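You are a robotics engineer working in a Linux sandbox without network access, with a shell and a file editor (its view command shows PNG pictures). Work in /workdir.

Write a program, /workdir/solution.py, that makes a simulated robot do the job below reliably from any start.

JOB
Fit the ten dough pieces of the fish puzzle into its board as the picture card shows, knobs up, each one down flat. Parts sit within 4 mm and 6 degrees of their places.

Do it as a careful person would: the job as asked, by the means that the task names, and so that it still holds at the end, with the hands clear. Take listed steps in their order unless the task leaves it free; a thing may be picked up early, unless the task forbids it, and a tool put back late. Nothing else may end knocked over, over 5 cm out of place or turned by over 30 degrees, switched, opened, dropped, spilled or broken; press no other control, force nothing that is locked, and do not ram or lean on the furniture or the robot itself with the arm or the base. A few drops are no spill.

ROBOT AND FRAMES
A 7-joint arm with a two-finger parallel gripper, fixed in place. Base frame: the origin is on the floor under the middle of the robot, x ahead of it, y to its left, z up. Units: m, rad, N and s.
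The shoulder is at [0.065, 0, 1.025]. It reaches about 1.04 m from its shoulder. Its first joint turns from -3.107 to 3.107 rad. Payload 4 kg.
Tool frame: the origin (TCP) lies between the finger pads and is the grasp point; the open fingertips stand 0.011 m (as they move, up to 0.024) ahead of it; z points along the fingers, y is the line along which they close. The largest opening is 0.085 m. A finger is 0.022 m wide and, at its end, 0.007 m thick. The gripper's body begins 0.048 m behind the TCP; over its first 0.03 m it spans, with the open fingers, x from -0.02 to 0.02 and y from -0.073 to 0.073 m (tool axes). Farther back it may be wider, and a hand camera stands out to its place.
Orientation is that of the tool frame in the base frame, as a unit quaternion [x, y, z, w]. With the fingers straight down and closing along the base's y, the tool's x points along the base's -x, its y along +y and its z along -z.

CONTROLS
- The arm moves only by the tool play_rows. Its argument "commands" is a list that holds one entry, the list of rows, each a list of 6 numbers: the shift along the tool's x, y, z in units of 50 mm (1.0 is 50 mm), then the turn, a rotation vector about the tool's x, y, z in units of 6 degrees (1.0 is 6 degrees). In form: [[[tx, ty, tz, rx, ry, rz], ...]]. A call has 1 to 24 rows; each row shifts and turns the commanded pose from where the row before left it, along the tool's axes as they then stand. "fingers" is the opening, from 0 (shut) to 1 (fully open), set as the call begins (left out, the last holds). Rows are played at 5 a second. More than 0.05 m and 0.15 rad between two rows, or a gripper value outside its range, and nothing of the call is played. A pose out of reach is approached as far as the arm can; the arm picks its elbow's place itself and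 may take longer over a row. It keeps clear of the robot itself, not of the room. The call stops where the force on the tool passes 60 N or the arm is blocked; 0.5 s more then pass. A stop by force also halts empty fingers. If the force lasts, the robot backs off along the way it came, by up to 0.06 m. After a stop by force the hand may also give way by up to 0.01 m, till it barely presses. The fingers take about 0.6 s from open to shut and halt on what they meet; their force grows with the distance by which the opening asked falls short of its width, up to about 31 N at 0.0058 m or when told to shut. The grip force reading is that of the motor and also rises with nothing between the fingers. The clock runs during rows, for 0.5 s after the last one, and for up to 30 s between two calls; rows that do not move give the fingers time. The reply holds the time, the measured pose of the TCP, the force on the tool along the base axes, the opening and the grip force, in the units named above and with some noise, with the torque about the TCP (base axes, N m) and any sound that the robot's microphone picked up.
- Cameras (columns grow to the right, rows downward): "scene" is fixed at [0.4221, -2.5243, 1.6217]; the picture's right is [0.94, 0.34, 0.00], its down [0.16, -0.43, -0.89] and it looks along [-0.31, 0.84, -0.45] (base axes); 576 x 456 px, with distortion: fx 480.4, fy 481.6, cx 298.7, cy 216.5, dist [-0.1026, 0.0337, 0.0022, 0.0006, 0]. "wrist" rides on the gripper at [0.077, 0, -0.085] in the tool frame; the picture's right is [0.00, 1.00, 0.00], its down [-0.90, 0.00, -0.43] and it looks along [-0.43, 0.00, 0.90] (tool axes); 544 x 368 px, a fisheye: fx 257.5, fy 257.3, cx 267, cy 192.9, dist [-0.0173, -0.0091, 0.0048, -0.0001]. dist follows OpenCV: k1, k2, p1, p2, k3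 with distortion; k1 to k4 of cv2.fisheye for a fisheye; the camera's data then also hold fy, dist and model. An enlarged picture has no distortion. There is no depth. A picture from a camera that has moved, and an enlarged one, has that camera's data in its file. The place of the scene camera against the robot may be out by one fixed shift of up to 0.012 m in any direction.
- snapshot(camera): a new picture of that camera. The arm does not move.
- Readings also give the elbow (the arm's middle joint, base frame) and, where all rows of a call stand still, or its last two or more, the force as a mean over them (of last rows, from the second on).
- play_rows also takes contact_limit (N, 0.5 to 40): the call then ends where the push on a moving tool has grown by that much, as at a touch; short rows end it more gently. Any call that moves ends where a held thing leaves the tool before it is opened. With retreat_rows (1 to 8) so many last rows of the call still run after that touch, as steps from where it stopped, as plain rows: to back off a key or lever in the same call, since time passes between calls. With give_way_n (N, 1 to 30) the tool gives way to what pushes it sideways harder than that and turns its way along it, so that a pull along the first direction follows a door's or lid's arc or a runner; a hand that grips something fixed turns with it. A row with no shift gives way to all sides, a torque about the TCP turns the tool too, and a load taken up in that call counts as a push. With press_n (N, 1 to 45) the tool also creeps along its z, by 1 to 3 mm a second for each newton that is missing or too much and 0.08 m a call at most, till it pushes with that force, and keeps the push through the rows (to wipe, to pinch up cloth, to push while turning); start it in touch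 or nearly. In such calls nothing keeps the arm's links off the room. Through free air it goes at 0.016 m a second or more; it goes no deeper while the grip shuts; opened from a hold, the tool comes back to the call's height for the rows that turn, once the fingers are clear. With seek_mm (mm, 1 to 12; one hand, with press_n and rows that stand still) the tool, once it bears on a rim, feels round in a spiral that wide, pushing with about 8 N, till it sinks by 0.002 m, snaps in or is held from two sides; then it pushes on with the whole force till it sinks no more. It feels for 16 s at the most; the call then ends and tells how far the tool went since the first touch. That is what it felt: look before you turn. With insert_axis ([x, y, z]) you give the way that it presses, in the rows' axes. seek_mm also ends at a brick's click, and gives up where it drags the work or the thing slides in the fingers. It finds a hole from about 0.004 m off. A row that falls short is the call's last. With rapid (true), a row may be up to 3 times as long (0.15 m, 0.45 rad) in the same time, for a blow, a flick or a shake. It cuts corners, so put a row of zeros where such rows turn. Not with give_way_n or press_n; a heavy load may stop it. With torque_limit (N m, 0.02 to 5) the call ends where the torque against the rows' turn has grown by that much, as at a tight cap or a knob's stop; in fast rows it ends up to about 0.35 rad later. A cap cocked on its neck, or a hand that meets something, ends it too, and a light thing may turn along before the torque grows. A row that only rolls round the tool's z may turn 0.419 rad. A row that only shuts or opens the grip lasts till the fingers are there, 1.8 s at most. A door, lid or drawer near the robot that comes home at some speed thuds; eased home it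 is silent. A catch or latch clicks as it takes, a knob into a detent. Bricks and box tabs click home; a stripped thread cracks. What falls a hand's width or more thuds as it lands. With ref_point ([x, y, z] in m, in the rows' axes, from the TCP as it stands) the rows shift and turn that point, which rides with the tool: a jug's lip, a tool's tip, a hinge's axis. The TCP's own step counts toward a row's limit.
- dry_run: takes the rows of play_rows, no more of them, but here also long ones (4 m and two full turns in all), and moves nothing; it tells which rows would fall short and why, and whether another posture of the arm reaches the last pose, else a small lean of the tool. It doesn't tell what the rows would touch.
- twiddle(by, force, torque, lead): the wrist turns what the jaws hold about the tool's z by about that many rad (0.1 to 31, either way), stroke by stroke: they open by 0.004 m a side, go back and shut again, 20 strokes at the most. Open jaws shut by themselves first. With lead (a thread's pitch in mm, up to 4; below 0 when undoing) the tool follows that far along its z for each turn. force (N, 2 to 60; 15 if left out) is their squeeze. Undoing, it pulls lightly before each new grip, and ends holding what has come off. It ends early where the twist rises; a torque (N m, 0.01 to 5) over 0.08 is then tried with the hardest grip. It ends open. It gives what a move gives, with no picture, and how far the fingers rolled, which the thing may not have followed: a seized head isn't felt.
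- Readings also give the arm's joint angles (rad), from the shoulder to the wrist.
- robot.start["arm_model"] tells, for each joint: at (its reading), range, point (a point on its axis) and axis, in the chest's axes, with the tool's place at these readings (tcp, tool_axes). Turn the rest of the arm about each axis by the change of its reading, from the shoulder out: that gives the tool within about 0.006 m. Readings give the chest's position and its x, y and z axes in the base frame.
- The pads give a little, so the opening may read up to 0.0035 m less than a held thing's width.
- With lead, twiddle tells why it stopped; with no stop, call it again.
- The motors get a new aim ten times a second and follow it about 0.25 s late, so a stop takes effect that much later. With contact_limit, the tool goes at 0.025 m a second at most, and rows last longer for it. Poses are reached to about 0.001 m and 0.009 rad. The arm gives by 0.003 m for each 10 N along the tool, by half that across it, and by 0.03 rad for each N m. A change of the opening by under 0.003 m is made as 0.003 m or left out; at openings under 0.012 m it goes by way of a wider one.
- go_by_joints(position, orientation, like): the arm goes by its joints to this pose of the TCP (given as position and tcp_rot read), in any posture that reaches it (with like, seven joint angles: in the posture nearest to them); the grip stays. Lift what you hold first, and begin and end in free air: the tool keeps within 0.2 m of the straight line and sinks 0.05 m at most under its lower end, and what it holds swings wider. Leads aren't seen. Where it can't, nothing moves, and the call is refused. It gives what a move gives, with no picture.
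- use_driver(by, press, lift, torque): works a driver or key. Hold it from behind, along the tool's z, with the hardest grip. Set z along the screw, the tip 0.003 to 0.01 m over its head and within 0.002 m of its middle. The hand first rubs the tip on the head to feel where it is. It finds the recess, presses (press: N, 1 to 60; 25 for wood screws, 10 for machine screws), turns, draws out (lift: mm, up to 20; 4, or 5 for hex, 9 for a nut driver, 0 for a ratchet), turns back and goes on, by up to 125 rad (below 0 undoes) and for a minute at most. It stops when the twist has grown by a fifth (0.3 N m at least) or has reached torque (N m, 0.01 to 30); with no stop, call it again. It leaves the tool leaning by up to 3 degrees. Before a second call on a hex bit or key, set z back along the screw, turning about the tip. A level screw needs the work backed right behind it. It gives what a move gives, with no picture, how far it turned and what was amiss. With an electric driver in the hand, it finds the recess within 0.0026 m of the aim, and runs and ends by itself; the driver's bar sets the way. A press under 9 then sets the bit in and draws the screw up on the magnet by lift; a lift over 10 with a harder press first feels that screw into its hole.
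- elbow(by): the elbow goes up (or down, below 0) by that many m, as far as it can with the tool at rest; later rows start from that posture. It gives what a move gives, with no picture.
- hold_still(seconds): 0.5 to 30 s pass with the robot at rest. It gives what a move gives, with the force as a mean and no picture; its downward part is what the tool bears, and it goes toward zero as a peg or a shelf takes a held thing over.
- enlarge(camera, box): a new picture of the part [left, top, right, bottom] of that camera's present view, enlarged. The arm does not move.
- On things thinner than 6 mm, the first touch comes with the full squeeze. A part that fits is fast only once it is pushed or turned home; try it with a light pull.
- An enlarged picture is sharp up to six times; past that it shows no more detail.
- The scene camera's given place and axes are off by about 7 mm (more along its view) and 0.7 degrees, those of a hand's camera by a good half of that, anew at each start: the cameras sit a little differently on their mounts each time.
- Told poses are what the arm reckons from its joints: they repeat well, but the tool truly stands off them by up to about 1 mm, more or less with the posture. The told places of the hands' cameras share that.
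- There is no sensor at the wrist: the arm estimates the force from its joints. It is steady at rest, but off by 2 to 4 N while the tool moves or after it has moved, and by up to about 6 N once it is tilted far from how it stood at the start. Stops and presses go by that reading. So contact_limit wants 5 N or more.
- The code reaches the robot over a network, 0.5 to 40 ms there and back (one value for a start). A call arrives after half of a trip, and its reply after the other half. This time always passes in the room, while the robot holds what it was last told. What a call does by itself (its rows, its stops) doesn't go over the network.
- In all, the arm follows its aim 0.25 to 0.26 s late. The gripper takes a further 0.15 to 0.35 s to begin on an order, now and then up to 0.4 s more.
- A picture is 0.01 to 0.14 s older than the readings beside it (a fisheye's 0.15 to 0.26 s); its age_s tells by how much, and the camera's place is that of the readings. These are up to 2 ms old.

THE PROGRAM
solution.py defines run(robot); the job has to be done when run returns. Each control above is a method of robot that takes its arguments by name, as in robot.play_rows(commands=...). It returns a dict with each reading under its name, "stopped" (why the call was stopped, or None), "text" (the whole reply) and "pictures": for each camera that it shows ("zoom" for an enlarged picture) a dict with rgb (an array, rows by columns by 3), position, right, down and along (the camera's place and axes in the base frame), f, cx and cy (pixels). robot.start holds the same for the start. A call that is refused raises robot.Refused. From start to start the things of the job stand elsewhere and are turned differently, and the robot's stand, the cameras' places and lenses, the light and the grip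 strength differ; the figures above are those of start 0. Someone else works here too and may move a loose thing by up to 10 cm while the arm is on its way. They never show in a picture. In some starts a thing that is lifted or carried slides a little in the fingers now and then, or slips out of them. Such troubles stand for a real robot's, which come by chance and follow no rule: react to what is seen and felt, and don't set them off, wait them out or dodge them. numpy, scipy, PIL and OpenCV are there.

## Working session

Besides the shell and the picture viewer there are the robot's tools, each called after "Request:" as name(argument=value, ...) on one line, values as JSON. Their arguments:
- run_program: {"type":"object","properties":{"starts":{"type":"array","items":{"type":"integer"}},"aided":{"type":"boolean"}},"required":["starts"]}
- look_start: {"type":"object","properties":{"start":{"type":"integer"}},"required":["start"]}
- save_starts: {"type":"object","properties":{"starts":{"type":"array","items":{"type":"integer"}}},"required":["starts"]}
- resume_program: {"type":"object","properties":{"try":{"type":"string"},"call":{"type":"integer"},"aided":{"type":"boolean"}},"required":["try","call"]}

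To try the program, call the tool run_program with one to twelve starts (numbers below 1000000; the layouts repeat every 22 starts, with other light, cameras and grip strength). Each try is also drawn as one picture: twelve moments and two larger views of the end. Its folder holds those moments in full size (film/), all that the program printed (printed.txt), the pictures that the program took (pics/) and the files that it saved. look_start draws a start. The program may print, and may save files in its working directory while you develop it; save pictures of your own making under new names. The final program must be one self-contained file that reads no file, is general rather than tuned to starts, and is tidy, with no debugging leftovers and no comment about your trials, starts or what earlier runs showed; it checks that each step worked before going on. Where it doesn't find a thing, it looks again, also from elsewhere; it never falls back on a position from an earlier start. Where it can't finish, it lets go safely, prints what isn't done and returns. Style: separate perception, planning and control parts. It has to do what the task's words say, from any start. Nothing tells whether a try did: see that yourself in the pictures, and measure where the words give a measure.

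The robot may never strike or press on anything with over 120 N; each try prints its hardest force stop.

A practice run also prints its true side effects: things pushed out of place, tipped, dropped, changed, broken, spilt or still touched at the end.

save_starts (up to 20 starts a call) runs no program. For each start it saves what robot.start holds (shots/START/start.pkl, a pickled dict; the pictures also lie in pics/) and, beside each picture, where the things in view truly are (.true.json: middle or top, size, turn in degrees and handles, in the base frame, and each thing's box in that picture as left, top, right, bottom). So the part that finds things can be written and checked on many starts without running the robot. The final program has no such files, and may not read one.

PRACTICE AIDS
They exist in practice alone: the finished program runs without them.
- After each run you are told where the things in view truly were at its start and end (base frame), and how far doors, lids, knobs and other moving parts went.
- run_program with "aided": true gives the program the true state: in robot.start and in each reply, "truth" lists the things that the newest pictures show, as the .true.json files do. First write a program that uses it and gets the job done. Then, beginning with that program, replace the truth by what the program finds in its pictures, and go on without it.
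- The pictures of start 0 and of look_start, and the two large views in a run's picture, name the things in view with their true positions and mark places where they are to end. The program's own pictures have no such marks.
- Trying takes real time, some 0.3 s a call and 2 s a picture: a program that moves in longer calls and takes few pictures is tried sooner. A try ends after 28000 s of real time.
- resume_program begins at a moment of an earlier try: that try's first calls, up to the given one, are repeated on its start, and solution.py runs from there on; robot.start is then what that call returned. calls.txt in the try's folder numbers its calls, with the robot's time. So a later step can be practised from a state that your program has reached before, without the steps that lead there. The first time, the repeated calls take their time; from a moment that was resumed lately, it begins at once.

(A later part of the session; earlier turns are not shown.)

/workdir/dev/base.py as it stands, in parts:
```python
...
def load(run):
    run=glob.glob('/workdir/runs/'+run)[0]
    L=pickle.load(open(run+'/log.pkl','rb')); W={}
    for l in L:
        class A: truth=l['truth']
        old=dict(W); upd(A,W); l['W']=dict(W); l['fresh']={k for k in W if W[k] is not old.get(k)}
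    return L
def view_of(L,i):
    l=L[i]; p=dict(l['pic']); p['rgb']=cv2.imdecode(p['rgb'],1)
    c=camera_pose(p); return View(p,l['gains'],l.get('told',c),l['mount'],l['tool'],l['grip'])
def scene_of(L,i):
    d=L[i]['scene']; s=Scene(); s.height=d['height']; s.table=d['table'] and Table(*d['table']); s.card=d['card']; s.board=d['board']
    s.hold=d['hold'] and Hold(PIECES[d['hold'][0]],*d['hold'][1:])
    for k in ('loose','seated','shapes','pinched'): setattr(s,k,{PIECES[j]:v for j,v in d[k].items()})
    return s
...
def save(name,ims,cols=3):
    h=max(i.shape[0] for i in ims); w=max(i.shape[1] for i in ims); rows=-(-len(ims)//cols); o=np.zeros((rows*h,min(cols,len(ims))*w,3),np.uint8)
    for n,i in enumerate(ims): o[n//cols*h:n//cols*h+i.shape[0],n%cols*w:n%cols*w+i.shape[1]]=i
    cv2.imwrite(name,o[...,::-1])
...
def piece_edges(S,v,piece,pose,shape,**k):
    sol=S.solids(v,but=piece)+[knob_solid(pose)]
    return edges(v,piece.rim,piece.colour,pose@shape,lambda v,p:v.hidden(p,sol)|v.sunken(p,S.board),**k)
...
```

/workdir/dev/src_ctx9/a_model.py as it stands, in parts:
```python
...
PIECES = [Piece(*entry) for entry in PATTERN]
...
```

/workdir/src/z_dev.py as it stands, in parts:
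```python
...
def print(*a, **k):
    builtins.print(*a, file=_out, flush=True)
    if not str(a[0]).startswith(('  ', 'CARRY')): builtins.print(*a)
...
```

```bash
cd /workdir; cat src/d_control.py
```

```text
# ======================================================================
# Control
# ======================================================================

MOST_ROWS = 24
ROW_UNITS = np.repeat([50 * MM, 6 * DEG], 3)
FULL_OPENING = 85 * MM
OPEN = 28 * MM           # around a knob
RELEASE = 23 * MM        # among the other knobs
PINCH = 10.9 * MM        # on a knob; adjusted from grip to grip
KNOB_STIFFNESS = 1800    # N/m; how the grip force grows as the opening asked shrinks
CREEP_TIME = 3.0         # s; so long the dough gives between the fingers
LEAST_GRIP = 1.0         # N; below it nothing is held
SAFE_GRIP = 1.8          # N; enough for a carry
GOOD_GRIP = 3.8          # N; firm, and still less than dents the dough


class Arm:
    """Moves the hand from stance to stance and works the fingers."""

    def __init__(self, robot, planner):
        self.robot, self.planner = robot, planner
        self.readings = robot.start
        self.stance = planner.stance_of(self.pose())

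    def pose(self):
        return tool_pose(self.readings)

    def opening(self):
        return self.readings["grip_width"]

    def grips(self):
        return self.readings["grip_force"] > LEAST_GRIP and 4 * MM < self.opening() < 17 * MM

    def command(self, control, **arguments):
        try:
            self.readings = control(**arguments)
        except self.robot.Refused as refusal:
            self.abandon(Refusal(f"the robot refused a move ({refusal})"))
        if self.readings["stopped"]:
            print("   STOP", self.readings["grip_width"], self.readings["grip_force"], self.readings["force"], self.readings["position"])  #D
            self.abandon(Setback(f"a move was cut short ({self.readings['stopped']})"))

    def abandon(self, setback):
        self.stance = self.planner.stance_of(self.pose())
        raise setback

    def play(self, rows, **options):
        self.command(self.robot.play_rows, commands=[rows.tolist()], **options)

    def swing(self, pose, posture):
        self.command(self.robot.go_by_joints, position=pose[:3, 3].tolist(), like=list(posture),
                     orientation=Rotation.from_matrix(pose[:3, :3]).as_quat().tolist())

    def rest(self, seconds=0.4, **options):
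        self.play(np.zeros((round(5 * seconds), 6)), **options)

    def fingers(self, opening):
        self.rest(0.2, fingers=float(opening / FULL_OPENING))

    def pinch(self, opening):
        """Closes the fingers on dough until it has stopped giving.  Returns how often they jolted meanwhile."""
        for jolts in range(4):
            with suppress(Setback):
                if not jolts:
                    self.fingers(opening)
                    print("   pinch", round(opening * 1e3, 2), self.opening(), self.readings["grip_force"])  #D
                self.rest(CREEP_TIME)
                print("   steady", self.opening(), self.readings["grip_force"])  #D
                return jolts
        raise Setback("the fingers do not come to rest")

    def expect(self, pose):
        error = difference(self.pose(), pose)
        if np.linalg.norm(error[:3]) > 12 * MM or np.linalg.norm(error[3:]) > 5 * DEG:
            self.abandon(Shortfall("the arm fell short of its aim"))

    def follow(self, way, step, angle, **options):
        """Goes through stances in rows of at most `step` and `angle`."""
        poses = []
        for start, end in zip([self.stance] + way, way):
            count = int(max(np.divide(start.gap(end), (step, angle)))) + 1
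            poses += [start.toward(end, share).pose() for share in np.arange(1, count + 1) / count]
        for first in range(0, len(poses), MOST_ROWS):
            leg = [self.pose()] + poses[first:first + MOST_ROWS]
            changes = [difference(np.linalg.inv(pose) @ following, np.eye(4)) for pose, following in zip(leg, leg[1:])]
            self.play(changes / ROW_UNITS, **options)
            self.expect(leg[-1])
        self.stance = way[-1]

    def settle(self, goal):
        """Makes a short, exact move and comes to rest."""
        try:
            self.swing(goal.pose(), self.readings["joint angles"])
        except Refusal:
            print("   REFUSED settle")  #D
            self.follow([goal], 8 * MM, 2 * DEG)
        self.stance = goal
        self.rest()
        self.expect(goal.pose())

    def rise(self, height):
        if self.stance.point[2] < height - MM:
            self.follow([self.stance.level(height)], 12 * MM, 2 * DEG)

    def folded(self):
        joints = self.readings["joint angles"]
        return joints[5] < 0 or abs(joints[2]) > 1.8 or abs(joints[4]) > 2.4

    def unfold(self):
        """Brings the arm back into its usual posture, high over the table."""
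        print("   UNFOLD", self.readings["joint angles"])  #D
        home, posture = self.planner.home()
        with suppress(Setback):
            self.follow(self.planner.route(self.stance, self.stance.at(home.point)), 35 * MM, 7 * DEG)
        self.swing(home.pose(), posture)
        self.stance = home

    def cross(self, goal, height, laden):
        """Follows the planned way to a stance, and puts the elbow up again whenever it has swung aside."""
        pace = (20 * MM, 4.5 * DEG) if laden else (35 * MM, 7 * DEG)
        way = self.planner.route(self.stance, goal.level(max(goal.point[2], height)))
        for stop in self.planner.stages(self.stance, way):
            self.follow([stop], *pace)
            print("   travel", len(way), np.round(difference(self.pose(), stop.pose()) * K, 1), self.readings["joint angles"])  #D
            if np.linalg.norm(self.planner.raised_elbow(self.pose())[1] - self.readings["elbow"]) > 0.06:
                self.command(self.robot.elbow, by=0.2)
        if goal.point[2] < height:
            self.follow([goal], *pace)
        self.settle(goal)

    def travel(self, goal, height, laden):
        """Goes to a stance, keeping at least at a height.  An empty arm that falls short unfolds and tries again."""
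        self.rise(height)
        for afresh in [False] if laden else [self.folded(), True]:
            if afresh:
                self.unfold()
            with suppress(Shortfall):
                return self.cross(goal, height, laden)
            print("   SHORT", self.readings["joint angles"], [line for line in self.readings["text"].split("\n") if "short" in line])  #D
        self.planner.missed.append(goal)
        raise Setback("the arm does not get there")


class Job:
    """The steps of the job, each one checked by the camera."""

    ATTEMPTS = 12    # carries of one piece

    def __init__(self, robot):
        self.scene = Scene()
        self.camera = Camera(robot, lambda: self.arm.readings)
        self.planner = Planner(robot.start, self.scene, self.camera.in_tool)
        self.arm = Arm(robot, self.planner)
        self.attempts = dict.fromkeys(PIECES, 0)
        self.pinches = [PINCH]      # estimates of the opening that gives a good grip
        self.tighter = dict.fromkeys(PIECES, 0.0)
        self.shunned = {piece: [] for piece in PIECES}
        self.last_seen = {}

    def travel_height(self):
        hold, droop = self.scene.hold, 0
        if hold and tipped(self.held_pose()):
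            droop = 2 * hold.piece.radius - KNOB_MIDDLE
        elif hold:
            droop = hold.piece.radius * np.sin(lean_of(self.held_pose()))
        return self.scene.tallest() + TRAVEL_RISE + droop

    def go(self, stance):
        self.arm.travel(stance, self.travel_height(), laden=self.scene.hold is not None)

    def look(self, point, radius):
        return self.camera.close(self.arm.pose(), point, radius)

    def look_down(self, point, distance, radius, slant=0.0, aside=0.0):
        self.go(self.planner.lookout(point, distance, self.arm.stance, slant, aside))
        return self.look(point, radius)

    # ---- finding things ----

    def table_in(self, views):
        return find_table(views, np.r_[views[0].eye[:2], TABLE_HEIGHT], self.planner.shoulder)

    def find_work(self):
        """Finds the table, the card and the board."""
        table = self.table_in([self.camera.view(self.camera.first)])
        self.arm.fingers(OPEN)
        for turned in np.array([0, 90, -90]) * DEG:
            if table is None:
                self.go(self.planner.facing(self.arm.stance.point, turned, 15 * DEG))
                table = self.table_in([self.camera.wide(rebalance=True)])
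        if table is None:
            raise Setback("the table was not found")

        scene, views = self.scene, []
        for stance in self.planner.overviews(table.pose[:3, 3]):
            self.go(stance)
            views.append(self.camera.wide(rebalance=not views))
            scene.table = self.table_in(views) or table
            if scene.card is None:
                scene.card = find_card(views[-1], scene.table)
            if scene.board is None:
                scene.find_board(views[-1])
            if len(views) > 1 and scene.card is not None and scene.board is not None:
                return
        if scene.board is None:
            raise Setback("the board was not found")

    def watch_board(self, view):
        """Updates the board from a view; if it has been moved, finds it again and returns false."""
        if self.scene.track_board(view):
            return True
        wide = self.camera.wide()
        if self.scene.track_board(wide):
            return True
        if not self.scene.find_board(wide):
            if self.scene.hold:
                raise Setback("the board is not where it was")
            for stance in self.planner.overviews(self.scene.table.pose[:3, 3]):
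                self.go(stance)
                if self.scene.find_board(self.camera.wide()):
                    break
        return False

    def calibrate(self):
        """Measures how the camera sits on the hand, from views of the board."""
        scene = self.scene
        for _ in range(4):
            views, fits = [], []
            for stance in self.planner.calibration_stances():
                self.go(stance)
                view = self.look(scene.board[:3, 3], 0.13)
                fit = scene.fit_board(view, scene.board, 10, 6, (14, 8, 4, 2, 1))
                print("   cal", np.round(fit.params * K, 1), round(fit.support, 2), fit.length)  #D
                if fit.support < 0.6 or fit.length < 100:
                    self.watch_board(view)
                    break
                views.append(view)
                fits.append(fit)
            else:
                mount, board, misfit = solve_mount(views, fits)
                print("   mount", np.round(difference(mount, np.eye(4)) * K, 2), np.round(board[:3, 3], 4), round(misfit, 2))  #D
                if misfit < 2.5:
                    self.camera.mount, scene.board, scene.height = mount, board, board[2, 3]
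                    return
                scene.board = fits[-1].pose
        raise Setback("the views of the board do not agree")

    def examine(self, colour, point):
        """Takes a close look at a patch of colour, and from more sides if it doesn't lie flat on the table."""
        scene = self.scene
        above = self.look_down(point, 0.2, 0.11)
        patch = scene.patch_near(above, colour, point)
        if patch is None:
            return
        point = patch.mean(0)
        if scene.board_gap(point) > 0.02 and scene.identify(above, colour, point):
            return
        scene.track_board(above)
        views = [above, self.look_down(point, 0.2, 0.1, slant=25 * DEG)]
        if scene.triangulate(views, colour, point):
            return
        views.append(self.look_down(point, 0.2, 0.1, slant=25 * DEG, aside=110 * DEG))
        if not scene.find_tumbled(views, colour, point):
            scene.strays.append((colour, point))

    def spot(self):
        """Looks for the missing pieces from where the hand is.  Returns the patches of colour that stay unclear."""
        scene, view = self.scene, self.camera.wide()
        unclear = []
        for colour in dict.fromkeys(piece.colour for piece in scene.missing()):
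            for patch in scene.patches(view, colour, scene.table.pose[:3, 3], 0.56, 3 * MM):
                point = patch.mean(0)
                if scene.lacks(colour) and not (
                        scene.board_gap(point) > 0.02 and scene.identify(self.look(point, 0.06), colour, point)):
                    unclear.append((colour, point))
        return unclear

    def search(self):
        """Looks for the missing pieces, first where they were last seen and then all over the table."""
        scene, planner = self.scene, self.planner
        nearby = [planner.lookout(self.last_seen[piece], 0.28, self.arm.stance)
                  for piece in scene.missing() if piece in self.last_seen]
        scene.strays, examined = [], []
        for number, stance in enumerate(nearby + planner.overviews(scene.table.pose[:3, 3])):
            if not scene.missing():
                return
            self.go(stance)
            unclear = self.spot()
            for colour, point in unclear if nearby or number > 1 else []:
                if scene.lacks(colour) and sum(np.linalg.norm(point - other) < 0.03 for other in examined) < 2:
                    examined.append(point)
                    self.examine(colour, point)

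    def inspect(self, piece, pose):
        """Checks from above that a piece lies flat at a pose."""
        scene = self.scene
        scene.forget(piece)
        scene.loose[piece], self.last_seen[piece] = pose, pose[:3, 3]
        local = np.linalg.inv(scene.board) @ pose
        view = self.look_down(pose[:3, 3] + PIECE_TOP * UP, 0.18, 0.09)
        if scene.board_gap(pose[:3, 3]) == 0:
            self.watch_board(view)
            pose = scene.board @ local
        if not scene.confirm(view, piece, pose):
            self.examine(piece.colour, pose[:3, 3] + PIECE_TOP * UP)

    # ---- handling a piece ----

    def squeeze(self, piece):
        """Closes the fingers on a knob, and learns from the force how far to close them next time."""
        width = min(self.scene.width(piece, self.scene.pinched[piece]) + 0.03, 1)
        opening = width * (np.mean(self.pinches) - self.tighter[piece])
        jolted = self.arm.pinch(opening)
        force = self.arm.readings["grip_force"]
        if not jolted and width == 1 and not self.tighter[piece] and LEAST_GRIP < force < 2 * GOOD_GRIP:
            self.pinches.append(opening + (force - GOOD_GRIP) / KNOB_STIFFNESS)
        if force < SAFE_GRIP:
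            self.tighter[piece] += 0 if jolted else (1.5 - force / SAFE_GRIP) * MM
            raise Setback("the grip is too weak")

    def pick(self, piece, stance):
        """Pinches a piece's knob, measures how it sits in the fingers, and lifts it."""
        scene, arm = self.scene, self.arm
        point = self.last_seen[piece] = scene.loose[piece][:3, 3]
        self.go(stance.raised(SPOT_HEIGHT))
        arm.fingers(OPEN)
        if not scene.track_loose(self.look(point + PIECE_TOP * UP, 0.07), piece):
            scene.forget(piece)
            raise Setback("it is not where it was")
        pose = scene.loose[piece]
        arm.settle(stance.at(knob_of(pose)))
        scene.pinched[piece] = arm.pose()[:3, 1] @ pose[:3, :3]
        try:
            self.squeeze(piece)
            if not scene.take_hold(self.look(point + PIECE_TOP * UP, 0.065), piece):
                raise Setback("it is not between the fingers")
        except Setback as setback:
            print(f"The {piece.name}: {setback}.")
            self.release()
            self.inspect(piece, pose)
            return False
        arm.rise(max(self.travel_height(), arm.stance.point[2] + 0.04))
        return True

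    def held_pose(self):
        return self.arm.pose() @ self.scene.hold.pose

    def bring(self, goal, rise):
        """Moves the held piece to a height over a level pose."""
        self.arm.settle(self.arm.stance.moving(self.scene.hold, frame(rise * UP) @ goal))

    def release(self):
        self.arm.fingers(RELEASE)
        self.arm.rest()
        self.scene.hold = None
        self.arm.rise(self.travel_height())

    def lay_down(self, stance, goal):
        """Puts the held piece on the table."""
        scene, piece = self.scene, self.scene.hold.piece
        self.go(stance.level(self.travel_height()))
        scene.track_hold(self.look(self.held_pose()[:3, 3], 0.075))
        self.bring(goal, 0.03)
        self.bring(goal, piece.radius * np.sin(lean_of(self.held_pose())) + 0.5 * MM)
        self.release()
        self.inspect(piece, goal)

    def align(self, aside):
        """Brings the held piece just over its seat, shifted by `aside`, and returns that seat."""
        scene, piece = self.scene, self.scene.hold.piece
        for _ in range(7):
            held = self.held_pose()
            view = self.look((held[:3, 3] + carry_points(scene.board, piece.place[:3, 3])) / 2, 0.095)
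            if scene.track_hold(view) is None:
                raise Setback("it is not seen in the fingers")
            if not self.watch_board(view):
                stance = self.arm.stance.moving(scene.hold, scene.board @ piece.place)
                if not np.isfinite(self.planner.strain(stance)):
                    raise Setback("its seat is out of reach with this grip")
                self.go(stance.level(self.travel_height()))
                continue
            scene.track_seated(view)
            seat = frame(aside) @ scene.board @ best_seat(piece, scene.hold.shape, scene)
            held = self.held_pose()
            slide = np.linalg.norm(knob_of(held) - self.arm.stance.point)
            askew = abs(held[:3, 2] @ hand_axes(view.tool)[:, 1])
            error = difference(held, frame(HOVER * UP) @ seat)
            print("   align", np.round(error * K, 2), "seat", np.round(difference(np.linalg.inv(scene.board) @ seat, piece.place) * K, 2)[[0, 1, 5]], "slide %.1f" % (slide * 1e3), self.arm.readings["grip_force"])  #D
            if slide > 5 * MM or askew > 3 * DEG or lean_of(held) > 12 * DEG:
                raise Setback("it has slid in the fingers")
            miss = np.linalg.norm(error[:2]) + abs(error[5]) * piece.radius + abs(error[2]) / 4
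            if miss > 0.8 * MM:
                self.bring(seat, HOVER)
            if miss < 1.5 * MM:
                return seat
        raise Setback("it does not come to rest over its seat")

    def seat(self, stance):
        """Lowers the held piece into its seat.  If it catches on an edge, tries again farther from that side."""
        scene, arm, piece = self.scene, self.arm, self.scene.hold.piece
        self.go(stance.level(self.travel_height()))
        aside = np.zeros(3)
        for _ in range(3):
            seat = self.align(aside)
            over, hold = arm.stance, scene.hold
            self.bring(seat, 5.5 * MM)
            lifted = scene.track_hold(self.look(seat[:3, 3] + PIECE_TOP * UP, 0.065))
            print("   half down", lifted, arm.readings["grip_force"], arm.readings["force"])  #D
            if lifted is None or lifted < 1.5 * MM:
                scene.hold = hold    # it was seen better above the board's shade
                self.bring(seat, 0.3 * MM)
                print("   floor", np.round(difference(self.held_pose(), seat) * K, 2), np.round(difference(np.linalg.inv(scene.board) @ self.held_pose(), piece.place) * K, 2)[[0, 1, 5]], np.round(np.linalg.inv(arm.pose())[:3] @ np.r_[knob_of(self.held_pose()), 1] * 1e3, 2))  #D
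                self.release()
                self.inspect(piece, seat)
                return
            aside += 0.6 * MM * unit(self.held_pose()[:3, 2] * (1, 1, 0))
            arm.settle(over.raised(8 * MM))
        raise Setback("it catches on an edge")

    def pick_by_faces(self, piece, carry):
        """Pinches the raised edge of a piece that has tipped over."""
        scene, arm = self.scene, self.arm
        pose = scene.loose[piece]
        self.last_seen[piece] = pose[:3, 3]
        arm.fingers(OPEN + 18 * MM * np.sin(abs(lean_of(pose) - lean_of(carry.stopover))))
        self.go(carry.start.backed(SPOT_HEIGHT))
        scene.forget(piece)
        arm.follow([carry.start, carry.end], 5 * MM, 2 * DEG, contact_limit=8)
        scene.pinched[piece] = UP
        print("   edge", np.round(np.array(carry.start[1:]) / DEG), round(lean_of(pose) / DEG))  #D
        arm.pinch(scene.width(piece, UP) * np.mean(self.pinches) * PIECE_TOP / (2 * KNOB_RADIUS))
        if not arm.grips():
            raise Setback("its edge is not between the fingers")
        scene.hold = Hold(piece, np.linalg.inv(arm.pose()) @ carry.stopover, scene.shapes[piece])

    def tip_back(self):
        """Stands a piece that is held by its faces on the table at a slant, and lets it sink down flat."""
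        arm, piece = self.arm, self.scene.hold.piece
        stance = self.planner.tipping_back(arm.stance)
        self.go(stance)
        self.last_seen[piece] = np.r_[self.held_pose()[:2, 3], self.scene.height]
        arm.fingers(RELEASE)
        self.scene.hold = None
        arm.follow([stance.backed(SPOT_HEIGHT)], 4 * MM, 2 * DEG)

    def set_aside(self):
        self.arm.rise(self.travel_height())
        if tipped(self.held_pose()):
            self.tip_back()
        else:
            self.lay_down(*self.planner.setting_down(self.arm.stance))

    def set_down_here(self):
        """Lowers the held piece until it rests on what is below."""
        with suppress(Setback):
            self.arm.follow([self.arm.stance.level(self.scene.height + KNOB_MIDDLE)], 4 * MM, 2 * DEG, contact_limit=5)
        self.release()

    def recover(self):
        """After a setback, lays down what is still held and gets the hand clear."""
        scene, arm = self.scene, self.arm
        for unload in (self.set_aside, self.set_aside, self.set_down_here, self.release):
            try:
                arm.rest()
                if scene.hold:
                    self.last_seen[scene.hold.piece] = np.r_[arm.stance.point[:2], scene.height]
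                if scene.hold and arm.grips():
                    unload()
                else:
                    self.release()
                return
            except Setback as setback:
                print(f"While recovering, {setback}.")

    # ---- the whole job ----

    def next_carry(self):
        """The piece to move next and its carry: first what isn't flat on the table, then what is easiest."""
        scene = self.scene
        waiting = [piece for piece in scene.loose if self.attempts[piece] < self.ATTEMPTS]
        in_the_way = [piece for piece in waiting if not scene.on_table(piece)]
        for group in (in_the_way, waiting):
            carries = [(piece, self.planner.carry(piece, self.shunned[piece])) for piece in group]
            carries = [(piece, carry) for piece, carry in carries
                       if carry and (carry.stopover is not None or not scene.blocked(piece))]
            if carries:
                return min(carries, key=lambda entry: entry[1].cost - 2 * scene.loose[entry[0]][2, 3] / PIECE_TOP)
        return None, None

    def move(self, piece, carry):
        if tipped(self.scene.loose[piece]):
            self.pick_by_faces(piece, carry)
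            self.set_aside()
        elif self.pick(piece, carry.start):
            if carry.stopover is None:
                self.shunned[piece].append(self.scene.pinched[piece])
                self.seat(carry.end)
            else:
                self.lay_down(carry.end, carry.stopover)

    def fit_pieces(self):
        """Carries pieces until all that can be found are seated."""
        while True:
            self.search()
            piece, carry = self.next_carry()
            if piece is None:
                return
            self.attempts[piece] += 1
            print("CARRY", piece.name, round(carry.cost, 1), round(carry.start.tilt / DEG), carry.stopover is not None, "t", self.arm.readings["t"])  #D
            try:
                self.move(piece, carry)
            except Setback as setback:
                print(f"The {piece.name}: {setback}.")
                self.recover()

    def check_board(self):
        """Looks at the whole board once more, and leaves the hand high over it."""
        scene = self.scene
        for _ in range(2):
            centre = scene.board[:3, 3]
            self.go(self.planner.lookout(centre, 0.27, self.planner.facing(centre)))
            if self.watch_board(self.look(centre, 0.15)):
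                break
        poses = {piece: scene.board @ pose for piece, pose in scene.seated.items()}
        unsure = [piece for piece, pose in poses.items()
                  if not scene.confirm(self.look(pose[:3, 3] + PIECE_TOP * UP, 0.06), piece, pose)]
        for piece in unsure:
            self.inspect(piece, poses[piece])

    def run(self):
        calibrated = False
        for _ in range(4):
            try:
                if not calibrated:
                    self.find_work()
                    self.calibrate()
                    calibrated = True
                self.fit_pieces()
                self.check_board()
                if len(self.scene.seated) == len(PIECES):
                    break
            except Setback as setback:
                print(f"Setback: {setback}.")
                self.recover()
        left = [piece.name for piece in PIECES if piece not in self.scene.seated]
        print(f"Not in place: {', '.join(left)}." if left else "All ten pieces are down flat in their places.")


def run(robot):
    Job(robot).run()
```

```bash
cd /workdir; cat src/b3_scene.py
```

```text
# A piece as fitted to a picture: its pose, how it is squashed, and the fit itself.
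Sighting = namedtuple("Sighting", "pose shape fit")
# The piece in the fingers: its pose in the tool frame and its shape there.
Hold = namedtuple("Hold", "piece pose shape")


def spread_of(shift, rise, lean, yaw, squashing=0.0):
    """Allowances for a piece's fit, from millimetres, degrees and a share of its width."""
    return np.r_[np.array([shift, shift, rise]) * MM, np.array([lean, lean, yaw]) * DEG, squashing]


class Scene:
    """What is known of the table and the things on it."""

    def __init__(self):
        self.height = TABLE_HEIGHT
        self.table = self.card = self.board = self.hold = None
        self.loose = {}     # poses in the base frame
        self.seated = {}    # poses in the board's frame
        self.strays = []    # colour and place of each patch that could not be told
        self.shapes = {piece: np.eye(4) for piece in PIECES}
        self.pinched = {piece: np.zeros(3) for piece in PIECES}   # the last grip's line, in the piece's frame

    def missing(self):
        return [piece for piece in PIECES if piece not in self.loose and piece not in self.seated
                and not (self.hold and self.hold.piece is piece)]

    def lacks(self, colour):
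        return any(piece.colour == colour for piece in self.missing())

    def lying(self):
        """The pose in the base frame of each piece that is known and not held."""
        return {**self.loose, **{piece: self.board @ pose for piece, pose in self.seated.items()}}

    def forget(self, piece):
        self.loose.pop(piece, None)
        self.seated.pop(piece, None)

    def forms(self, piece):
        """The shapes that a piece may have: as last seen, or dented by its last grip."""
        dents = (0, 0.08, 0.16) if self.pinched[piece].any() else (0,)
        return [self.shapes[piece] + squash(self.pinched[piece], dent) for dent in dents]

    def width(self, piece, direction):
        """The share of its width along a direction that a piece has kept."""
        return np.linalg.norm(self.shapes[piece][:3, :3] @ direction)

    def board_gap(self, point):
        """How far a point is from the board, seen from above."""
        local = carry_points(np.linalg.inv(self.board), point)[:2]
        return np.linalg.norm(np.maximum(abs(local) - BOARD_HALF, 0))

    def on_table(self, piece):
        return piece.lies_flat(self.loose[piece], self.height)

    def tallest(self):
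        """The height of the highest knob or corner of a piece that is not held, or of a seated one's knob."""
        tops = [carry_points(pose, np.r_[piece.corners, [KNOB_TOP * UP]])[:, 2].max()
                for piece, pose in self.loose.items()]
        return max(tops + [self.height + RECESS_FLOOR + KNOB_TOP])

    def blocked(self, piece):
        """Whether another piece, known or not, may lie on a piece's seat."""
        seat = carry_outline(self.board @ piece.place, piece.outline)
        discs = [(point, 40 * MM) for colour, point in self.strays if self.lacks(colour)]
        discs += [(pose[:3, 3], other.radius) for other, pose in self.loose.items()
                  if other is not piece and not self.on_table(other)]
        return any(depth_in(seat, [centre[:2]])[0] > -radius for centre, radius in discs)

    def solids(self, view, but=None):
        """All that may hide something in a view, apart from one piece."""
        bodies = {piece: pose @ self.shapes[piece] for piece, pose in self.lying().items()}
        if self.hold:
            bodies[self.hold.piece] = view.tool @ self.hold.pose @ self.hold.shape
        solids = [solid for piece, pose in bodies.items() if piece is not but
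                  for solid in piece_solids(piece, pose)]
        return solids + self.card_solids()

    def card_solids(self):
        return [] if self.card is None else [card_solid(self.card)]

    # ---- the board ----

    def fit_board(self, view, guess, shift, rise, reaches):
        """The board near a guess; `shift` and `rise` (mm) say how far off that may be."""
        level = flat(*guess[:2, 3], self.height, yaw_of(guess))
        spread = np.array([shift, shift, rise, 3 * rise, 3 * rise, 5 * shift]) * MM
        solids = self.solids(view)
        rim = Feature(BOARD_RIM, "wood", lambda _, points: view.hidden(points, solids))
        return fit_outline([view], [rim], lambda step: nudged(level, step), spread, reaches)

    def track_board(self, view):
        """Updates the board from a view; false if it isn't where it was."""
        fit = self.fit_board(view, self.board, 1.5, 0.7, (4, 2, 1))
        print("   board", np.round(difference(fit.pose, self.board) * K, 2), round(fit.support, 2), fit.length)  #D
        if fit.support < 0.5 or fit.length < 25:
            return False
        self.board = fit.pose
        return True

    def find_board(self, view):
        """Searches a wide view for the board."""
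        known, self.seated = self.seated, {}
        centre = np.r_[self.table.pose[:2, 3], self.height]
        match = match_board(view, centre, 0.5, np.arange(0, 360, 5) * DEG, self.solids(view))
        self.seated, before, self.board = known, self.board, match.pose
        fit = self.fit_board(view, match.pose, 12, 2, (16, 10, 5, 3, 2))
        print("   find board", round(match.score, 2), round(fit.support, 2), fit.length)  #D
        found = match.score > 0.25 and fit.support > 0.55 and fit.length > 120
        self.board = fit.pose if found else before
        return found

    # ---- the pieces ----

    def fit_piece(self, views, piece, pose, shape, spread, reaches, with_knob=False):
        """A piece near a pose.  It shifts and turns about its knob, along the hand's level axes."""
        axes, knob = hand_axes(views[0].tool), knob_of(pose)
        narrower = squash(self.pinched[piece], 1.0)
        solids = {view: self.solids(view, but=piece) for view in views}

        def rigid(params):
            return frame(knob + axes @ params[:3], turn(axes @ params[3:6])) @ frame(-knob) @ pose

        def obscured(view, points):
            return view.hidden(points, solids[view] + [knob_solid(pose)]) | view.sunken(points, self.board)

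        features = [Feature(piece.rim, piece.colour, obscured)]
        if with_knob:
            features.append(Feature(KNOB, "wood", lambda view, points: view.hidden(points, solids[view])))
        fit = fit_outline(views, features, lambda params: rigid(params) @ (shape + params[6] * narrower),
                          spread, reaches)
        return Sighting(rigid(fit.params), shape + fit.params[6] * narrower, fit)

    def patches(self, view, colour, centre, half, cell):
        """The patches of a colour on the table that no known piece explains."""
        chart = Chart([view], np.r_[centre[:2], self.height + PIECE_TOP], half, cell, self.card_solids())
        known = [prism(pose, grown(piece.outline, 4 * MM), -5 * MM, PIECE_TOP + 4 * MM)
                 for piece, pose in self.lying().items() if piece.colour == colour]
        painted_line = max(round(7 * MM / cell), 3)
        patches = [patch[~view.hidden(patch, known)] for patch in chart.patches(colour, 2e-4, bridge=painted_line)]
        to_table = np.linalg.inv(self.table.pose)
        return [patch for patch in patches if len(patch) * cell ** 2 > 2e-4
                and (abs(carry_points(to_table, patch.mean(0))[:2]) < self.table.half + 0.01).all()]

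    def patch_near(self, view, colour, point):
        return min(self.patches(view, colour, point, 0.11, MM),
                   key=lambda patch: np.linalg.norm(patch.mean(0) - point), default=None)

    def guesses(self, view, colour, point):
        """The likely pieces, level poses and shapes for a patch of colour whose top is at a point."""
        for piece in PIECES:
            if piece.colour == colour and piece not in self.seated:
                for shape in self.forms(piece):
                    outline = carry_outline(shape, piece.outline)
                    matches = match_piece(view, outline, colour, point - PIECE_TOP * UP, self.card_solids())
                    for match in matches[:4]:
                        if match.score > max(0.2, matches[0].score - 0.15):
                            yield piece, match.pose, shape

    def accept(self, sightings, views):
        """Records the best of some sightings if it shows most of an outline and has no close rival."""
        def quality(entry):
            piece, sighting = entry
            return sighting.fit.length / (len(views) * len(piece.rim.upper)), sighting.fit.support

        sightings = sorted(sightings, key=lambda entry: -sum(quality(entry)))
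        print("   accept", [(e[0].name, round(yaw_of(e[1].pose) / DEG), *np.round(quality(e), 2).tolist()) for e in sightings[:3]])  #D
        if not sightings:
            return None
        piece, sighting = sightings[0]
        covered, support = quality(sightings[0])
        rivals = [sum(quality((other, rival))) for other, rival in sightings
                  if other is not piece or abs(difference(rival.pose, sighting.pose)[5]) > 20 * DEG]
        if support < 0.75 or covered < (0.65 if len(views) == 1 else 0.3):
            return None
        if max(rivals, default=0) > covered + support - 0.15:
            return None
        self.record(piece, sighting)
        return piece

    def identify(self, view, colour, point):
        """Finds which piece lies flat on the table at a point, and how."""
        return self.accept([
            (piece, self.fit_piece([view], piece, pose, shape, spread_of(4, 0, 0, 8, 0.04), (5, 3, 1.5)))
            for piece, pose, shape in self.guesses(view, colour, point)], [view])

    def fit_leaning(self, views, piece, pose, shape):
        """A piece near a pose, at any height and lean."""
        rough = self.fit_piece(views, piece, pose, shape, spread_of(5, 8, 15, 10, 0.03), (10, 7, 5), with_knob=True)
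        return self.fit_piece(views, piece, rough.pose, rough.shape, spread_of(3, 5, 8, 5, 0.02), (5, 3, 2, 1.5),
                              with_knob=True)

    def triangulate(self, views, colour, point):
        """Finds which piece lies knob up at a point, at any height; the first view is from above."""
        eye = views[0].eye
        tops = [point + (eye - point) * rise / (eye - point)[2] for rise in np.array([0, 10, 20, 30]) * MM]
        return self.accept([(piece, self.fit_leaning(views, piece, pose, shape))
                            for top in tops for piece, pose, shape in self.guesses(views[0], colour, top)], views)

    def knob_misfit(self, views, piece, pose):
        """The share of a knob's axis at which the views show something other than wood."""
        points = carry_points(pose, np.arange(15, 33, 2)[:, None] * MM * UP)
        body = prism(pose, piece.outline, 0, PIECE_TOP)
        return np.mean([(classify(view.sample(view.pixels(points)[None])[0]) != LABEL["wood"])
                        & ~view.hidden(points, self.solids(view) + [body]) for view in views])

    def find_tumbled(self, views, colour, point):
        """Finds which piece is at a point, in whatever attitude."""
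        patches = [self.patch_near(view, colour, point) for view in views]
        eyes = np.array([view.eye for view, patch in zip(views, patches) if patch is not None])
        patches = [patch for patch in patches if patch is not None]
        if len(patches) < 2:
            return None
        options = [(match.score - 4 * self.knob_misfit(views, piece, match.pose), piece, match.pose, shape)
                   for piece in self.missing() if piece.colour == colour for shape in self.forms(piece)
                   for match in match_solid(eyes, patches, carry_points(shape, piece.corners))]
        score, piece, pose, shape = max(options, key=lambda option: option[0])
        print("   tumbled", piece.name, round(score, 2), np.round(pose[:3, 3], 3), np.round(pose[:3, 2], 2), round(lean_of(pose) / DEG))  #D
        if not tipped(pose):
            return self.accept([(piece, self.fit_leaning(views, piece, pose, shape))], views)
        if score < -3.5 or carry_points(pose, piece.corners)[:, 2].min() < self.height - 8 * MM:
            return None
        self.loose[piece] = pose
        return piece

    def record(self, piece, sighting):
        """Notes a piece as seated if it is down flat in its place, and else as loose."""
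        self.forget(piece)
        pose, self.shapes[piece] = sighting.pose, sighting.shape
        local = np.linalg.inv(self.board) @ pose
        distance, angle = piece.offset(local)
        if piece.lies_flat(local, RECESS_FLOOR) and distance < 3 * MM and angle < 4.5 * DEG:
            self.seated[piece] = flat(*local[:2, 3], RECESS_FLOOR, yaw_of(local))
        elif piece.lies_flat(pose, self.height):
            self.loose[piece] = flat(*pose[:2, 3], self.height, yaw_of(pose))
        else:
            self.loose[piece] = pose

    def track_loose(self, view, piece):
        """Updates a loose piece; false if it isn't there.  On the board, shade may hide more of its outline."""
        sighting = self.fit_piece([view], piece, self.loose[piece], self.shapes[piece],
                                  spread_of(3, 0, 0, 4.5), (7.5, 4, 2, 1))
        print("   loose", show(sighting), np.round(np.diag(sighting.shape), 2))  #D
        if sighting.fit.support < (0.7 if self.on_table(piece) else 0.55) or sighting.fit.length < 25:
            return False
        self.loose[piece] = sighting.pose
        return True

    def track_seated(self, view):
        """Updates the seated pieces that a view shows well."""
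        for piece, pose in self.seated.items():
            sighting = self.fit_piece([view], piece, self.board @ pose, self.shapes[piece],
                                      spread_of(0.3, 0, 0, 0.4), (1.5, 1))
            if sighting.fit.support > 0.7 and sighting.fit.length > 25:
                print("   neighbour", piece.name, show(sighting))  #D
                self.seated[piece] = np.linalg.inv(self.board) @ sighting.pose

    def take_hold(self, view, piece):
        """Measures a piece that has just been pinched and still rests where it lay."""
        pose = self.loose[piece]
        shape = self.shapes[piece] + squash(self.pinched[piece], GRIP_SQUASH)
        sighting = self.fit_piece([view], piece, pose, shape, spread_of(1.5, 0.2, 0.3, 3, 0.05), (5, 3, 2, 1))
        print("   pinched", show(sighting))  #D
        if sighting.fit.support < 0.6 or sighting.fit.length < 20:
            return False
        self.forget(piece)
        self.hold = Hold(piece, np.linalg.inv(view.tool) @ sighting.pose, sighting.shape)
        return True

    def track_hold(self, view):
        """Updates the held piece.  Returns how far any part of its rim has been pushed up, or None if unseen."""
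        piece, pose = self.hold.piece, view.tool @ self.hold.pose
        sighting = self.fit_piece([view], piece, pose, self.hold.shape, spread_of(0.3, 0, 0, 0.6, 0.015), (2, 1))
        print("   held", show(sighting))  #D
        shift = np.linalg.norm(sighting.fit.params[:2])
        if sighting.fit.support < 0.8 or shift > 0.5 * MM:
            sliding = np.r_[np.array([3, 0.4, 3]) * MM, np.array([3, 10, 4]) * DEG, 0.02]
            rough = self.fit_piece([view], piece, pose, self.hold.shape, sliding, (10, 6, 3, 2))
            sighting = self.fit_piece([view], piece, rough.pose, rough.shape, sliding, (4, 3, 2, 1), with_knob=True)
            print("   slid", show(rough), np.round(sighting.fit.params * np.r_[K, 100], 1), round(sighting.fit.support, 2), sighting.fit.extra)  #D
        if sighting.fit.support < 0.6 or sighting.fit.length < 15:
            return None
        self.hold = Hold(piece, np.linalg.inv(view.tool) @ sighting.pose, sighting.shape)
        return (carry_points(sighting.pose, piece.rim.upper) - carry_points(pose, piece.rim.upper))[:, 2].max()

    def confirm(self, view, piece, pose):
        """Measures a piece that should lie flat at a pose, from above; false if it doesn't."""
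        self.forget(piece)
        for shape in self.forms(piece):
            level = self.fit_piece([view], piece, pose, shape, spread_of(2, 0, 0, 3, 0.04), (6, 3))
            sighting = self.fit_piece([view], piece, level.pose, level.shape, spread_of(3, 4, 8, 2, 0.02), (4, 2, 1),
                                      with_knob=True)
            print("   confirm", piece.name, show(level), show(sighting))  #D
            fit = sighting.fit
            if fit.support > 0.65 and fit.length > 0.25 * len(piece.rim.upper) and fit.extra >= 8:
                if not piece.lies_flat(sighting.pose, pose[2, 3]):
                    return False
                sighting = self.fit_piece([view], piece, level.pose, level.shape, spread_of(1, 0, 0, 2, 0.02), (2, 1))
                self.record(piece, sighting)
                return True
        return False
```

```bash
cd /workdir; grep -v "travel" runs/072_start63/out.txt | grep -n "purple\|CARRY" | cut -c1-200 | head -70
```

```text
37:   accept [('purple upper tail', -150, 0.86, 0.98)]
50:CARRY green rear 0.1 16 False t 65.3
72:CARRY yellow head 0.3 16 False t 101.8
94:CARRY purple upper tail 0.4 16 False t 143.1
117:   confirm purple upper tail [-0.47  0.65  0.   -0.   -0.    0.24 -0.36] 0.98 124+0 [-0.01 -0.12  0.11  0.46 -0.17  0.04  0.34] 0.98 124+40
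118:CARRY blue top fin 0.8 16 False t 181.3
128:   neighbour purple upper tail [ 0.02  0.15  0.    0.    0.   -0.14 -0.  ] 1.00 40+0
141:CARRY orange lower tail 0.8 16 False t 228.9
152:   neighbour purple upper tail [-0.07 -0.15 -0.   -0.    0.    0.12  0.  ] 0.99 91+0
158:   neighbour purple upper tail [-0.08  0.08 -0.    0.   -0.    0.06  0.  ] 0.99 80+0
167:CARRY blue lower front 1.2 8 False t 272.8
195:CARRY red belly fin 1.3 16 False t 316.5
224:CARRY pink lower middle 1.4 16 False t 373.1
235:   neighbour purple upper tail [ 0.14 -0.14  0.   -0.   -0.    0.03 -0.  ] 1.00 45+0
244:   neighbour purple upper tail [-0.25  0.32 -0.    0.    0.   -0.07  0.  ] 1.00 36+0
255:CARRY red upper front 1.6 8 False t 402.8
267:CARRY red upper front 1.9 8 False t 424.9
296:CARRY orange upper middle 6.4 -10 False t 464.9
308:   neighbour purple upper tail [ 0.35 -0.3   0.   -0.   -0.    0.03 -0.  ] 0.96 49+0
363:   confirm purple upper tail [-4.56  0.82 -0.   -0.    0.   -2.82  9.83] 0.65 48+0 [ 2.91  0.73 -2.71  0.73  2.15  0.54  0.9 ] 0.67 54+22
381:CARRY purple upper tail 5.2 16 True t 527.3
388:The purple upper tail: it is not between the fingers.
391:   confirm purple upper tail [-1.08  0.74  0.    0.    0.    0.1  -4.19] 0.58 73+0 [-1.21 -0.81  2.43  3.09 -2.76  0.27  0.26] 0.60 75+29
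392:   confirm purple upper tail [ -1.06   0.66   0.     0.    -0.     0.16 -11.54] 0.56 70+0 [-1.23 -0.73  3.04  3.02 -2.83  0.23  0.15] 0.60 76+29
393:   confirm purple upper tail [ -1.19   0.61   0.     0.    -0.     0.2  -19.07] 0.58 73+0 [-1.1  -0.67  3.53  2.94 -2.89  0.21  0.08] 0.61 77+29
397:   accept [('purple upper tail', -42, 0.64, 0.69), ('purple upper tail', -42, 0.64, 0.69), ('purple upper tail', -42, 0.64, 0.69)]
399:   tumbled purple upper tail -0.75 [0.638 0.336 0.743] [-0.03  0.28  0.96] 16
400:   accept [('purple upper tail', -43, 0.51, 0.69)]
405:   accept [('purple upper tail', -46, 0.47, 0.65), ('purple upper tail', -46, 0.47, 0.65), ('purple upper tail', -46, 0.47, 0.65)]
407:   tumbled purple upper tail -0.81 [0.638 0.336 0.743] [-0.03  0.26  0.96] 15
408:   accept [('purple upper tail', -43, 0.56, 0.65)]
413:   accept [('purple upper tail', -46, 0.46, 0.6), ('purple upper tail', -46, 0.46, 0.6), ('purple upper tail', -46, 0.46, 0.6)]
415:   tumbled purple upper tail -0.77 [0.638 0.336 0.742] [-0.03  0.28  0.96] 16
416:   accept [('purple upper tail', -43, 0.49, 0.63)]
447:   accept [('purple upper tail', -46, 0.49, 0.63), ('purple upper tail', -46, 0.49, 0.63), ('purple upper tail', -46, 0.49, 0.63)]
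449:   tumbled purple upper tail -0.83 [0.639 0.336 0.743] [-0.04  0.28  0.96] 16
450:   accept [('purple upper tail', -43, 0.48, 0.66)]
455:   accept [('purple upper tail', -46, 0.62, 0.7), ('purple upper tail', -46, 0.62, 0.7), ('purple upper tail', -46, 0.62, 0.7)]
457:   tumbled purple upper tail -0.79 [0.638 0.336 0.743] [-0.04  0.29  0.96] 17
458:   accept [('purple upper tail', -43, 0.53, 0.69)]
492:   accept [('purple upper tail', -46, 0.47, 0.62), ('purple upper tail', -46, 0.47, 0.62), ('purple upper tail', -47, 0.46, 0.62)]
494:   tumbled purple upper tail -0.92 [0.638 0.336 0.743] [-0.03  0.28  0.96] 16
495:   accept [('purple upper tail', -43, 0.57, 0.66)]
500:   accept [('purple upper tail', -46, 0.46, 0.63), ('purple upper tail', -46, 0.47, 0.62), ('purple upper tail', -46, 0.47, 0.62)]
502:   tumbled purple upper tail -0.8 [0.638 0.336 0.742] [-0.03  0.24  0.97] 14
503:   accept [('purple upper tail', -43, 0.52, 0.69)]
530:Not in place: purple upper tail.
```

```bash
cd /workdir; grep -v "travel" runs/072_start63/out.txt | sed -n 345,400p | cut -c1-190; cat dev/base.py
```

```text
   neighbour blue lower front [-0.09 -0.2   0.   -0.   -0.    0.14 -0.  ] 0.92 65+0
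   neighbour red upper front [-0.11 -0.29 -0.   -0.    0.    0.08  0.  ] 0.94 96+0
   align [-0.12  0.8   0.3   0.    0.75 -0.27] seat [-0.65  0.13  0.44] slide 0.8 3.5
  pic 91 seat call 481 t 509.5
   held [ 0.27 -0.02  0.    0.   -0.   -0.44  0.48] 0.70 44+0
   slid [ 0.42  0.   -0.15 -0.25 -0.37 -0.55  0.02] 0.68 43+0 [-0.1  0.  -0.4 -0.  -0.9 -0.2 -0.3] 0.7 7
   half down 0.00025430255369229826 2.9 [-1.1, -1.0, 2.6]
   floor [ 0.42  0.33  0.4  -0.08  0.71  0.22] [-0.58  0.65  0.66] [ 2.05 -0.19 15.69]
  pic 92 inspect call 491 t 518.9
   board [-0.15  0.23 -0.18 -0.09 -0.02  0.19] 0.99 70
   confirm orange upper middle [ 0.47  1.12  0.   -0.    0.   -0.72 -0.68] 0.87 127+0 [-0.1  -0.1   0.52  0.3  -0.29  0.01  0.39] 0.88 129+38
  pic 93 check_board call 496 t 523.4
   board [-0.19 -0.13  0.09  0.02  0.03  0.05] 0.89 235
  pic 94 check_board call 497 t 523.4
   confirm green rear [ 0.24  0.33 -0.   -0.    0.    0.16  0.57] 1.00 94+0 [-0.13  1.01 -4.22  1.14  0.08 -0.16 -0.62] 0.95 123+24
  pic 95 check_board call 498 t 523.4
   confirm yellow head [ 0.45 -0.31  0.   -0.   -0.    0.49  0.4 ] 0.97 98+0 [-0.13  0.25  0.59  0.04 -0.22  0.05  0.16] 0.97 97+18
  pic 96 check_board call 499 t 523.4
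   confirm purple upper tail [-4.56  0.82 -0.   -0.    0.   -2.82  9.83] 0.65 48+0 [ 2.91  0.73 -2.71  0.73  2.15  0.54  0.9 ] 0.67 54+22
  pic 97 check_board call 500 t 523.4
   confirm blue top fin [ 0.07  0.59  0.   -0.    0.   -0.19  0.55] 1.00 82+0 [-0.04  0.25  0.67 -0.79 -0.73  0.24  0.22] 1.00 82+22
  pic 98 check_board call 501 t 523.4
   confirm orange lower tail [ 0.15  0.42  0.    0.   -0.    0.15  0.1 ] 0.78 62+0 [-0.02  0.42 -0.1  -0.89 -0.01  0.05  0.14] 0.80 61+16
  pic 99 check_board call 502 t 523.4
   confirm blue lower front [ 0.28 -0.41 -0.   -0.    0.   -1.52 -0.26] 0.94 116+0 [ 0.3  -0.09 -1.33 -0.75  0.39  0.15 -0.43] 0.77 92+24
  pic 100 check_board call 503 t 523.4
   confirm red belly fin [ 1.33  0.17  0.   -0.    0.   -0.1   3.35] 0.99 69+0 [-0.93 -0.02  1.98 -0.68 -0.39 -0.13 -0.07] 0.97 68+23
  pic 101 check_board call 504 t 523.4
   confirm pink lower middle [-0.29  0.07  0.   -0.   -0.   -0.35  0.41] 0.88 132+0 [-0.13 -0.19  0.45  0.42 -0.22  0.06  0.18] 0.90 135+28
  pic 102 check_board call 505 t 523.4
   confirm red upper front [-0.6  -0.24 -0.   -0.    0.    0.08  1.07] 0.89 125+0 [-0.24 -0.31 -2.13 -0.3   0.1  -0.01 -0.78] 0.89 126+20
  pic 103 check_board call 506 t 523.4
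   confirm orange upper middle [-0.04 -0.12  0.    0.    0.    0.17  1.2 ] 0.87 127+0 [ 0.02 -0.09  0.2   0.27  0.02  0.01  0.09] 0.88 128+26
  pic 104 inspect call 510 t 527.3
   board [-0.46 -0.    0.28 -0.03  0.01 -0.  ] 0.82 75
   confirm green rear [-0.11  0.28  0.    0.   -0.    0.15 -0.05] 0.99 162+0 [-0.05 -0.02  1.11  0.2  -0.09 -0.05  0.79] 0.99 162+40
CARRY purple upper tail 5.2 16 True t 527.3
  pic 105 pick call 517 t 534.7
   loose [ 6.17  2.13  0.    0.   -0.    3.39 -0.  ] 0.65 70+0 [0.94 0.96 1.   1.  ]
   pinch 10.41 0.0127 5.1
   steady 0.012 2.8
  pic 106 pick call 522 t 541.3
   pinched [-0.99  0.46  0.    0.01  0.01  0.02 -4.71] 0.45 31+0
The purple upper tail: it is not between the fingers.
  pic 107 inspect call 529 t 547.5
   board [ 0.78 -0.01 -0.17 -0.01  0.    0.04] 0.77 106
   confirm purple upper tail [-1.08  0.74  0.    0.    0.    0.1  -4.19] 0.58 73+0 [-1.21 -0.81  2.43  3.09 -2.76  0.27  0.26] 0.60 75+29
   confirm purple upper tail [ -1.06   0.66   0.     0.    -0.     0.16 -11.54] 0.56 70+0 [-1.23 -0.73  3.04  3.02 -2.83  0.23  0.15] 0.60 76+29
   confirm purple upper tail [ -1.19   0.61   0.     0.    -0.     0.2  -19.07] 0.58 73+0 [-1.1  -0.67  3.53  2.94 -2.89  0.21  0.08] 0.61 77+29
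  pic 108 examine call 533 t 550.1
   board [-0.2  -0.02 -0.06  0.03 -0.02  0.03] 0.65 122
  pic 109 examine call 539 t 556.9
   accept [('purple upper tail', -42, 0.64, 0.69), ('purple upper tail', -42, 0.64, 0.69), ('purple upper tail', -42, 0.64, 0.69)]
  pic 110 examine call 552 t 577.0
   tumbled purple upper tail -0.75 [0.638 0.336 0.743] [-0.03  0.28  0.96] 16
   accept [('purple upper tail', -43, 0.51, 0.69)]
import sys,time,glob,pickle; sys.path.insert(0,'/workdir')
import numpy as np
K=np.array([1e3,1e3,1e3,57.3,57.3,57.3])
for f in ('src/a_model.py','src/b1_view.py','src/b2_chart.py','src/b3_scene.py','src/c_planning.py'): exec(open('/workdir/'+f).read())
_h=open('/workdir/dev/x_head.py').read(); exec(_h[_h.index('def truth_pose'):])
np.set_printoptions(precision=2,suppress=True,linewidth=190,legacy='1.25')
def show(s): return f"{np.round(s.fit.params*np.r_[K,100],2)} {s.fit.support:.2f} {s.fit.length}+{s.fit.extra}"
def load(run):
    run=glob.glob('/workdir/runs/'+run)[0]
    L=pickle.load(open(run+'/log.pkl','rb')); W={}
    for l in L:
        class A: truth=l['truth']
        old=dict(W); upd(A,W); l['W']=dict(W); l['fresh']={k for k in W if W[k] is not old.get(k)}
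    return L
def view_of(L,i):
    l=L[i]; p=dict(l['pic']); p['rgb']=cv2.imdecode(p['rgb'],1)
    c=camera_pose(p); return View(p,l['gains'],l.get('told',c),l['mount'],l['tool'],l['grip'])
def scene_of(L,i):
    d=L[i]['scene']; s=Scene(); s.height=d['height']; s.table=d['table'] and Table(*d['table']); s.card=d['card']; s.board=d['board']
    s.hold=d['hold'] and Hold(PIECES[d['hold'][0]],*d['hold'][1:])
    for k in ('loose','seated','shapes','pinched'): setattr(s,k,{PIECES[j]:v for j,v in d[k].items()})
    return s
def image(v,k=1): return cv2.resize(np.uint8(np.clip(v.rgb*1.2,0,255)),None,fx=k,fy=k)
def save(name,ims,cols=3):
    h=max(i.shape[0] for i in ims); w=max(i.shape[1] for i in ims); rows=-(-len(ims)//cols); o=np.zeros((rows*h,min(cols,len(ims))*w,3),np.uint8)
    for n,i in enumerate(ims): o[n//cols*h:n//cols*h+i.shape[0],n%cols*w:n%cols*w+i.shape[1]]=i
    cv2.imwrite(name,o[...,::-1])
def draw(v,rim,pose,solids=(),board=None,im=None,k=1):
    if im is None: im=image(v,k)
    P=carry_points(pose,rim.silhouette(carry_points(np.linalg.inv(pose),v.eye))[0]); h=v.hidden(P,solids)
    if board is not None: h|=v.sunken(P,board)
    for q,hh in zip(v.pixels(P),h):
        if abs(q).max()<5000: cv2.circle(im,tuple(np.int32((q*k+(k-1)/2)*16)),14,(255,0,255) if hh else (0,255,255),-1,cv2.LINE_AA,4)
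    return im
def edges(v,rim,colour,pose,obscured,reach=1,im=None,k=1):
    """yellow: expected silhouette, green: agreeing edges, red: others"""
    if im is None: im=image(v,k)
    P=carry_points(pose,rim.silhouette(carry_points(np.linalg.inv(pose),v.eye))[0]); out=rim.silhouette(carry_points(np.linalg.inv(pose),v.eye))[1]@np.linalg.inv(pose[:3,:3])
    h=obscured(v,P+0.8*MM*out); t=Trace(v,Feature(rim,colour,obscured),pose,reach*MM)
    def dot(q,c):
        if abs(q).max()<5000: cv2.circle(im,tuple(np.int32((q*k+(k-1)/2)*16)),20,c,-1,cv2.LINE_AA,4)
    for q,hh in zip(v.pixels(P),h):
        if not hh: dot(q,(0,0,0))
    if len(t.edges):
        for q,m,tol in zip(t.edges,t.misses(pose),t.tolerance): dot(q,(0,255,255) if abs(m)<1.8*tol else (255,0,255))
    return im
def piece_edges(S,v,piece,pose,shape,**k):
    sol=S.solids(v,but=piece)+[knob_solid(pose)]
    return edges(v,piece.rim,piece.colour,pose@shape,lambda v,p:v.hidden(p,sol)|v.sunken(p,S.board),**k)
def board_edges(S,v,pose,**k):
    sol=S.solids(v); return edges(v,BOARD_RIM,'wood',pose,lambda v,p:v.hidden(p,sol),**k)

def cases_of(runs,word):
    for r in runs:
      for d in sorted(glob.glob('/workdir/runs/'+r)):
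        L=load(d.split('/')[-1]); seen=set()
        for t in open(d+'/out.txt').read().split('\n'):
            w=t.split()
            if w and w[0]=='pic': i=int(w[1])
            if w and w[0]==word and i not in seen: seen.add(i); yield d.split('/')[-1],L,i,t

def layout(s):
    d=pickle.load(open('/workdir/dev/layouts.pkl','rb'))[s]; sc=Scene(); sc.table=Table(*d['table']); sc.card=d['card']; sc.board=d['board']
    sc.loose={PIECES[i]:v for i,v in d['loose'].items()}
    return sc,Planner(d['start'],sc,frame((0.0767,0,-0.0847)))
```

```bash
cd /workdir; cat > /tmp/a.py <<'E'
exec(open('/workdir/dev/base.py').read())
L=load('072_start63')
p=[q for q in PIECES if q.name=='purple upper tail'][0]
S=scene_of(L,96)
pose=S.board@S.seated[p]
ims=[]
for i in (96,105,107,109):
    v=view_of(L,i)
    ims.append(piece_edges(S,v,p,pose,S.shapes[p],reach=3))
    print(i,ims[-1].shape)
save('/tmp/v.png',ims,2)
E
python /tmp/a.py
```

```text
96 (544, 544, 3)
105 (544, 544, 3)
107 (544, 544, 3)
109 (544, 544, 3)
```

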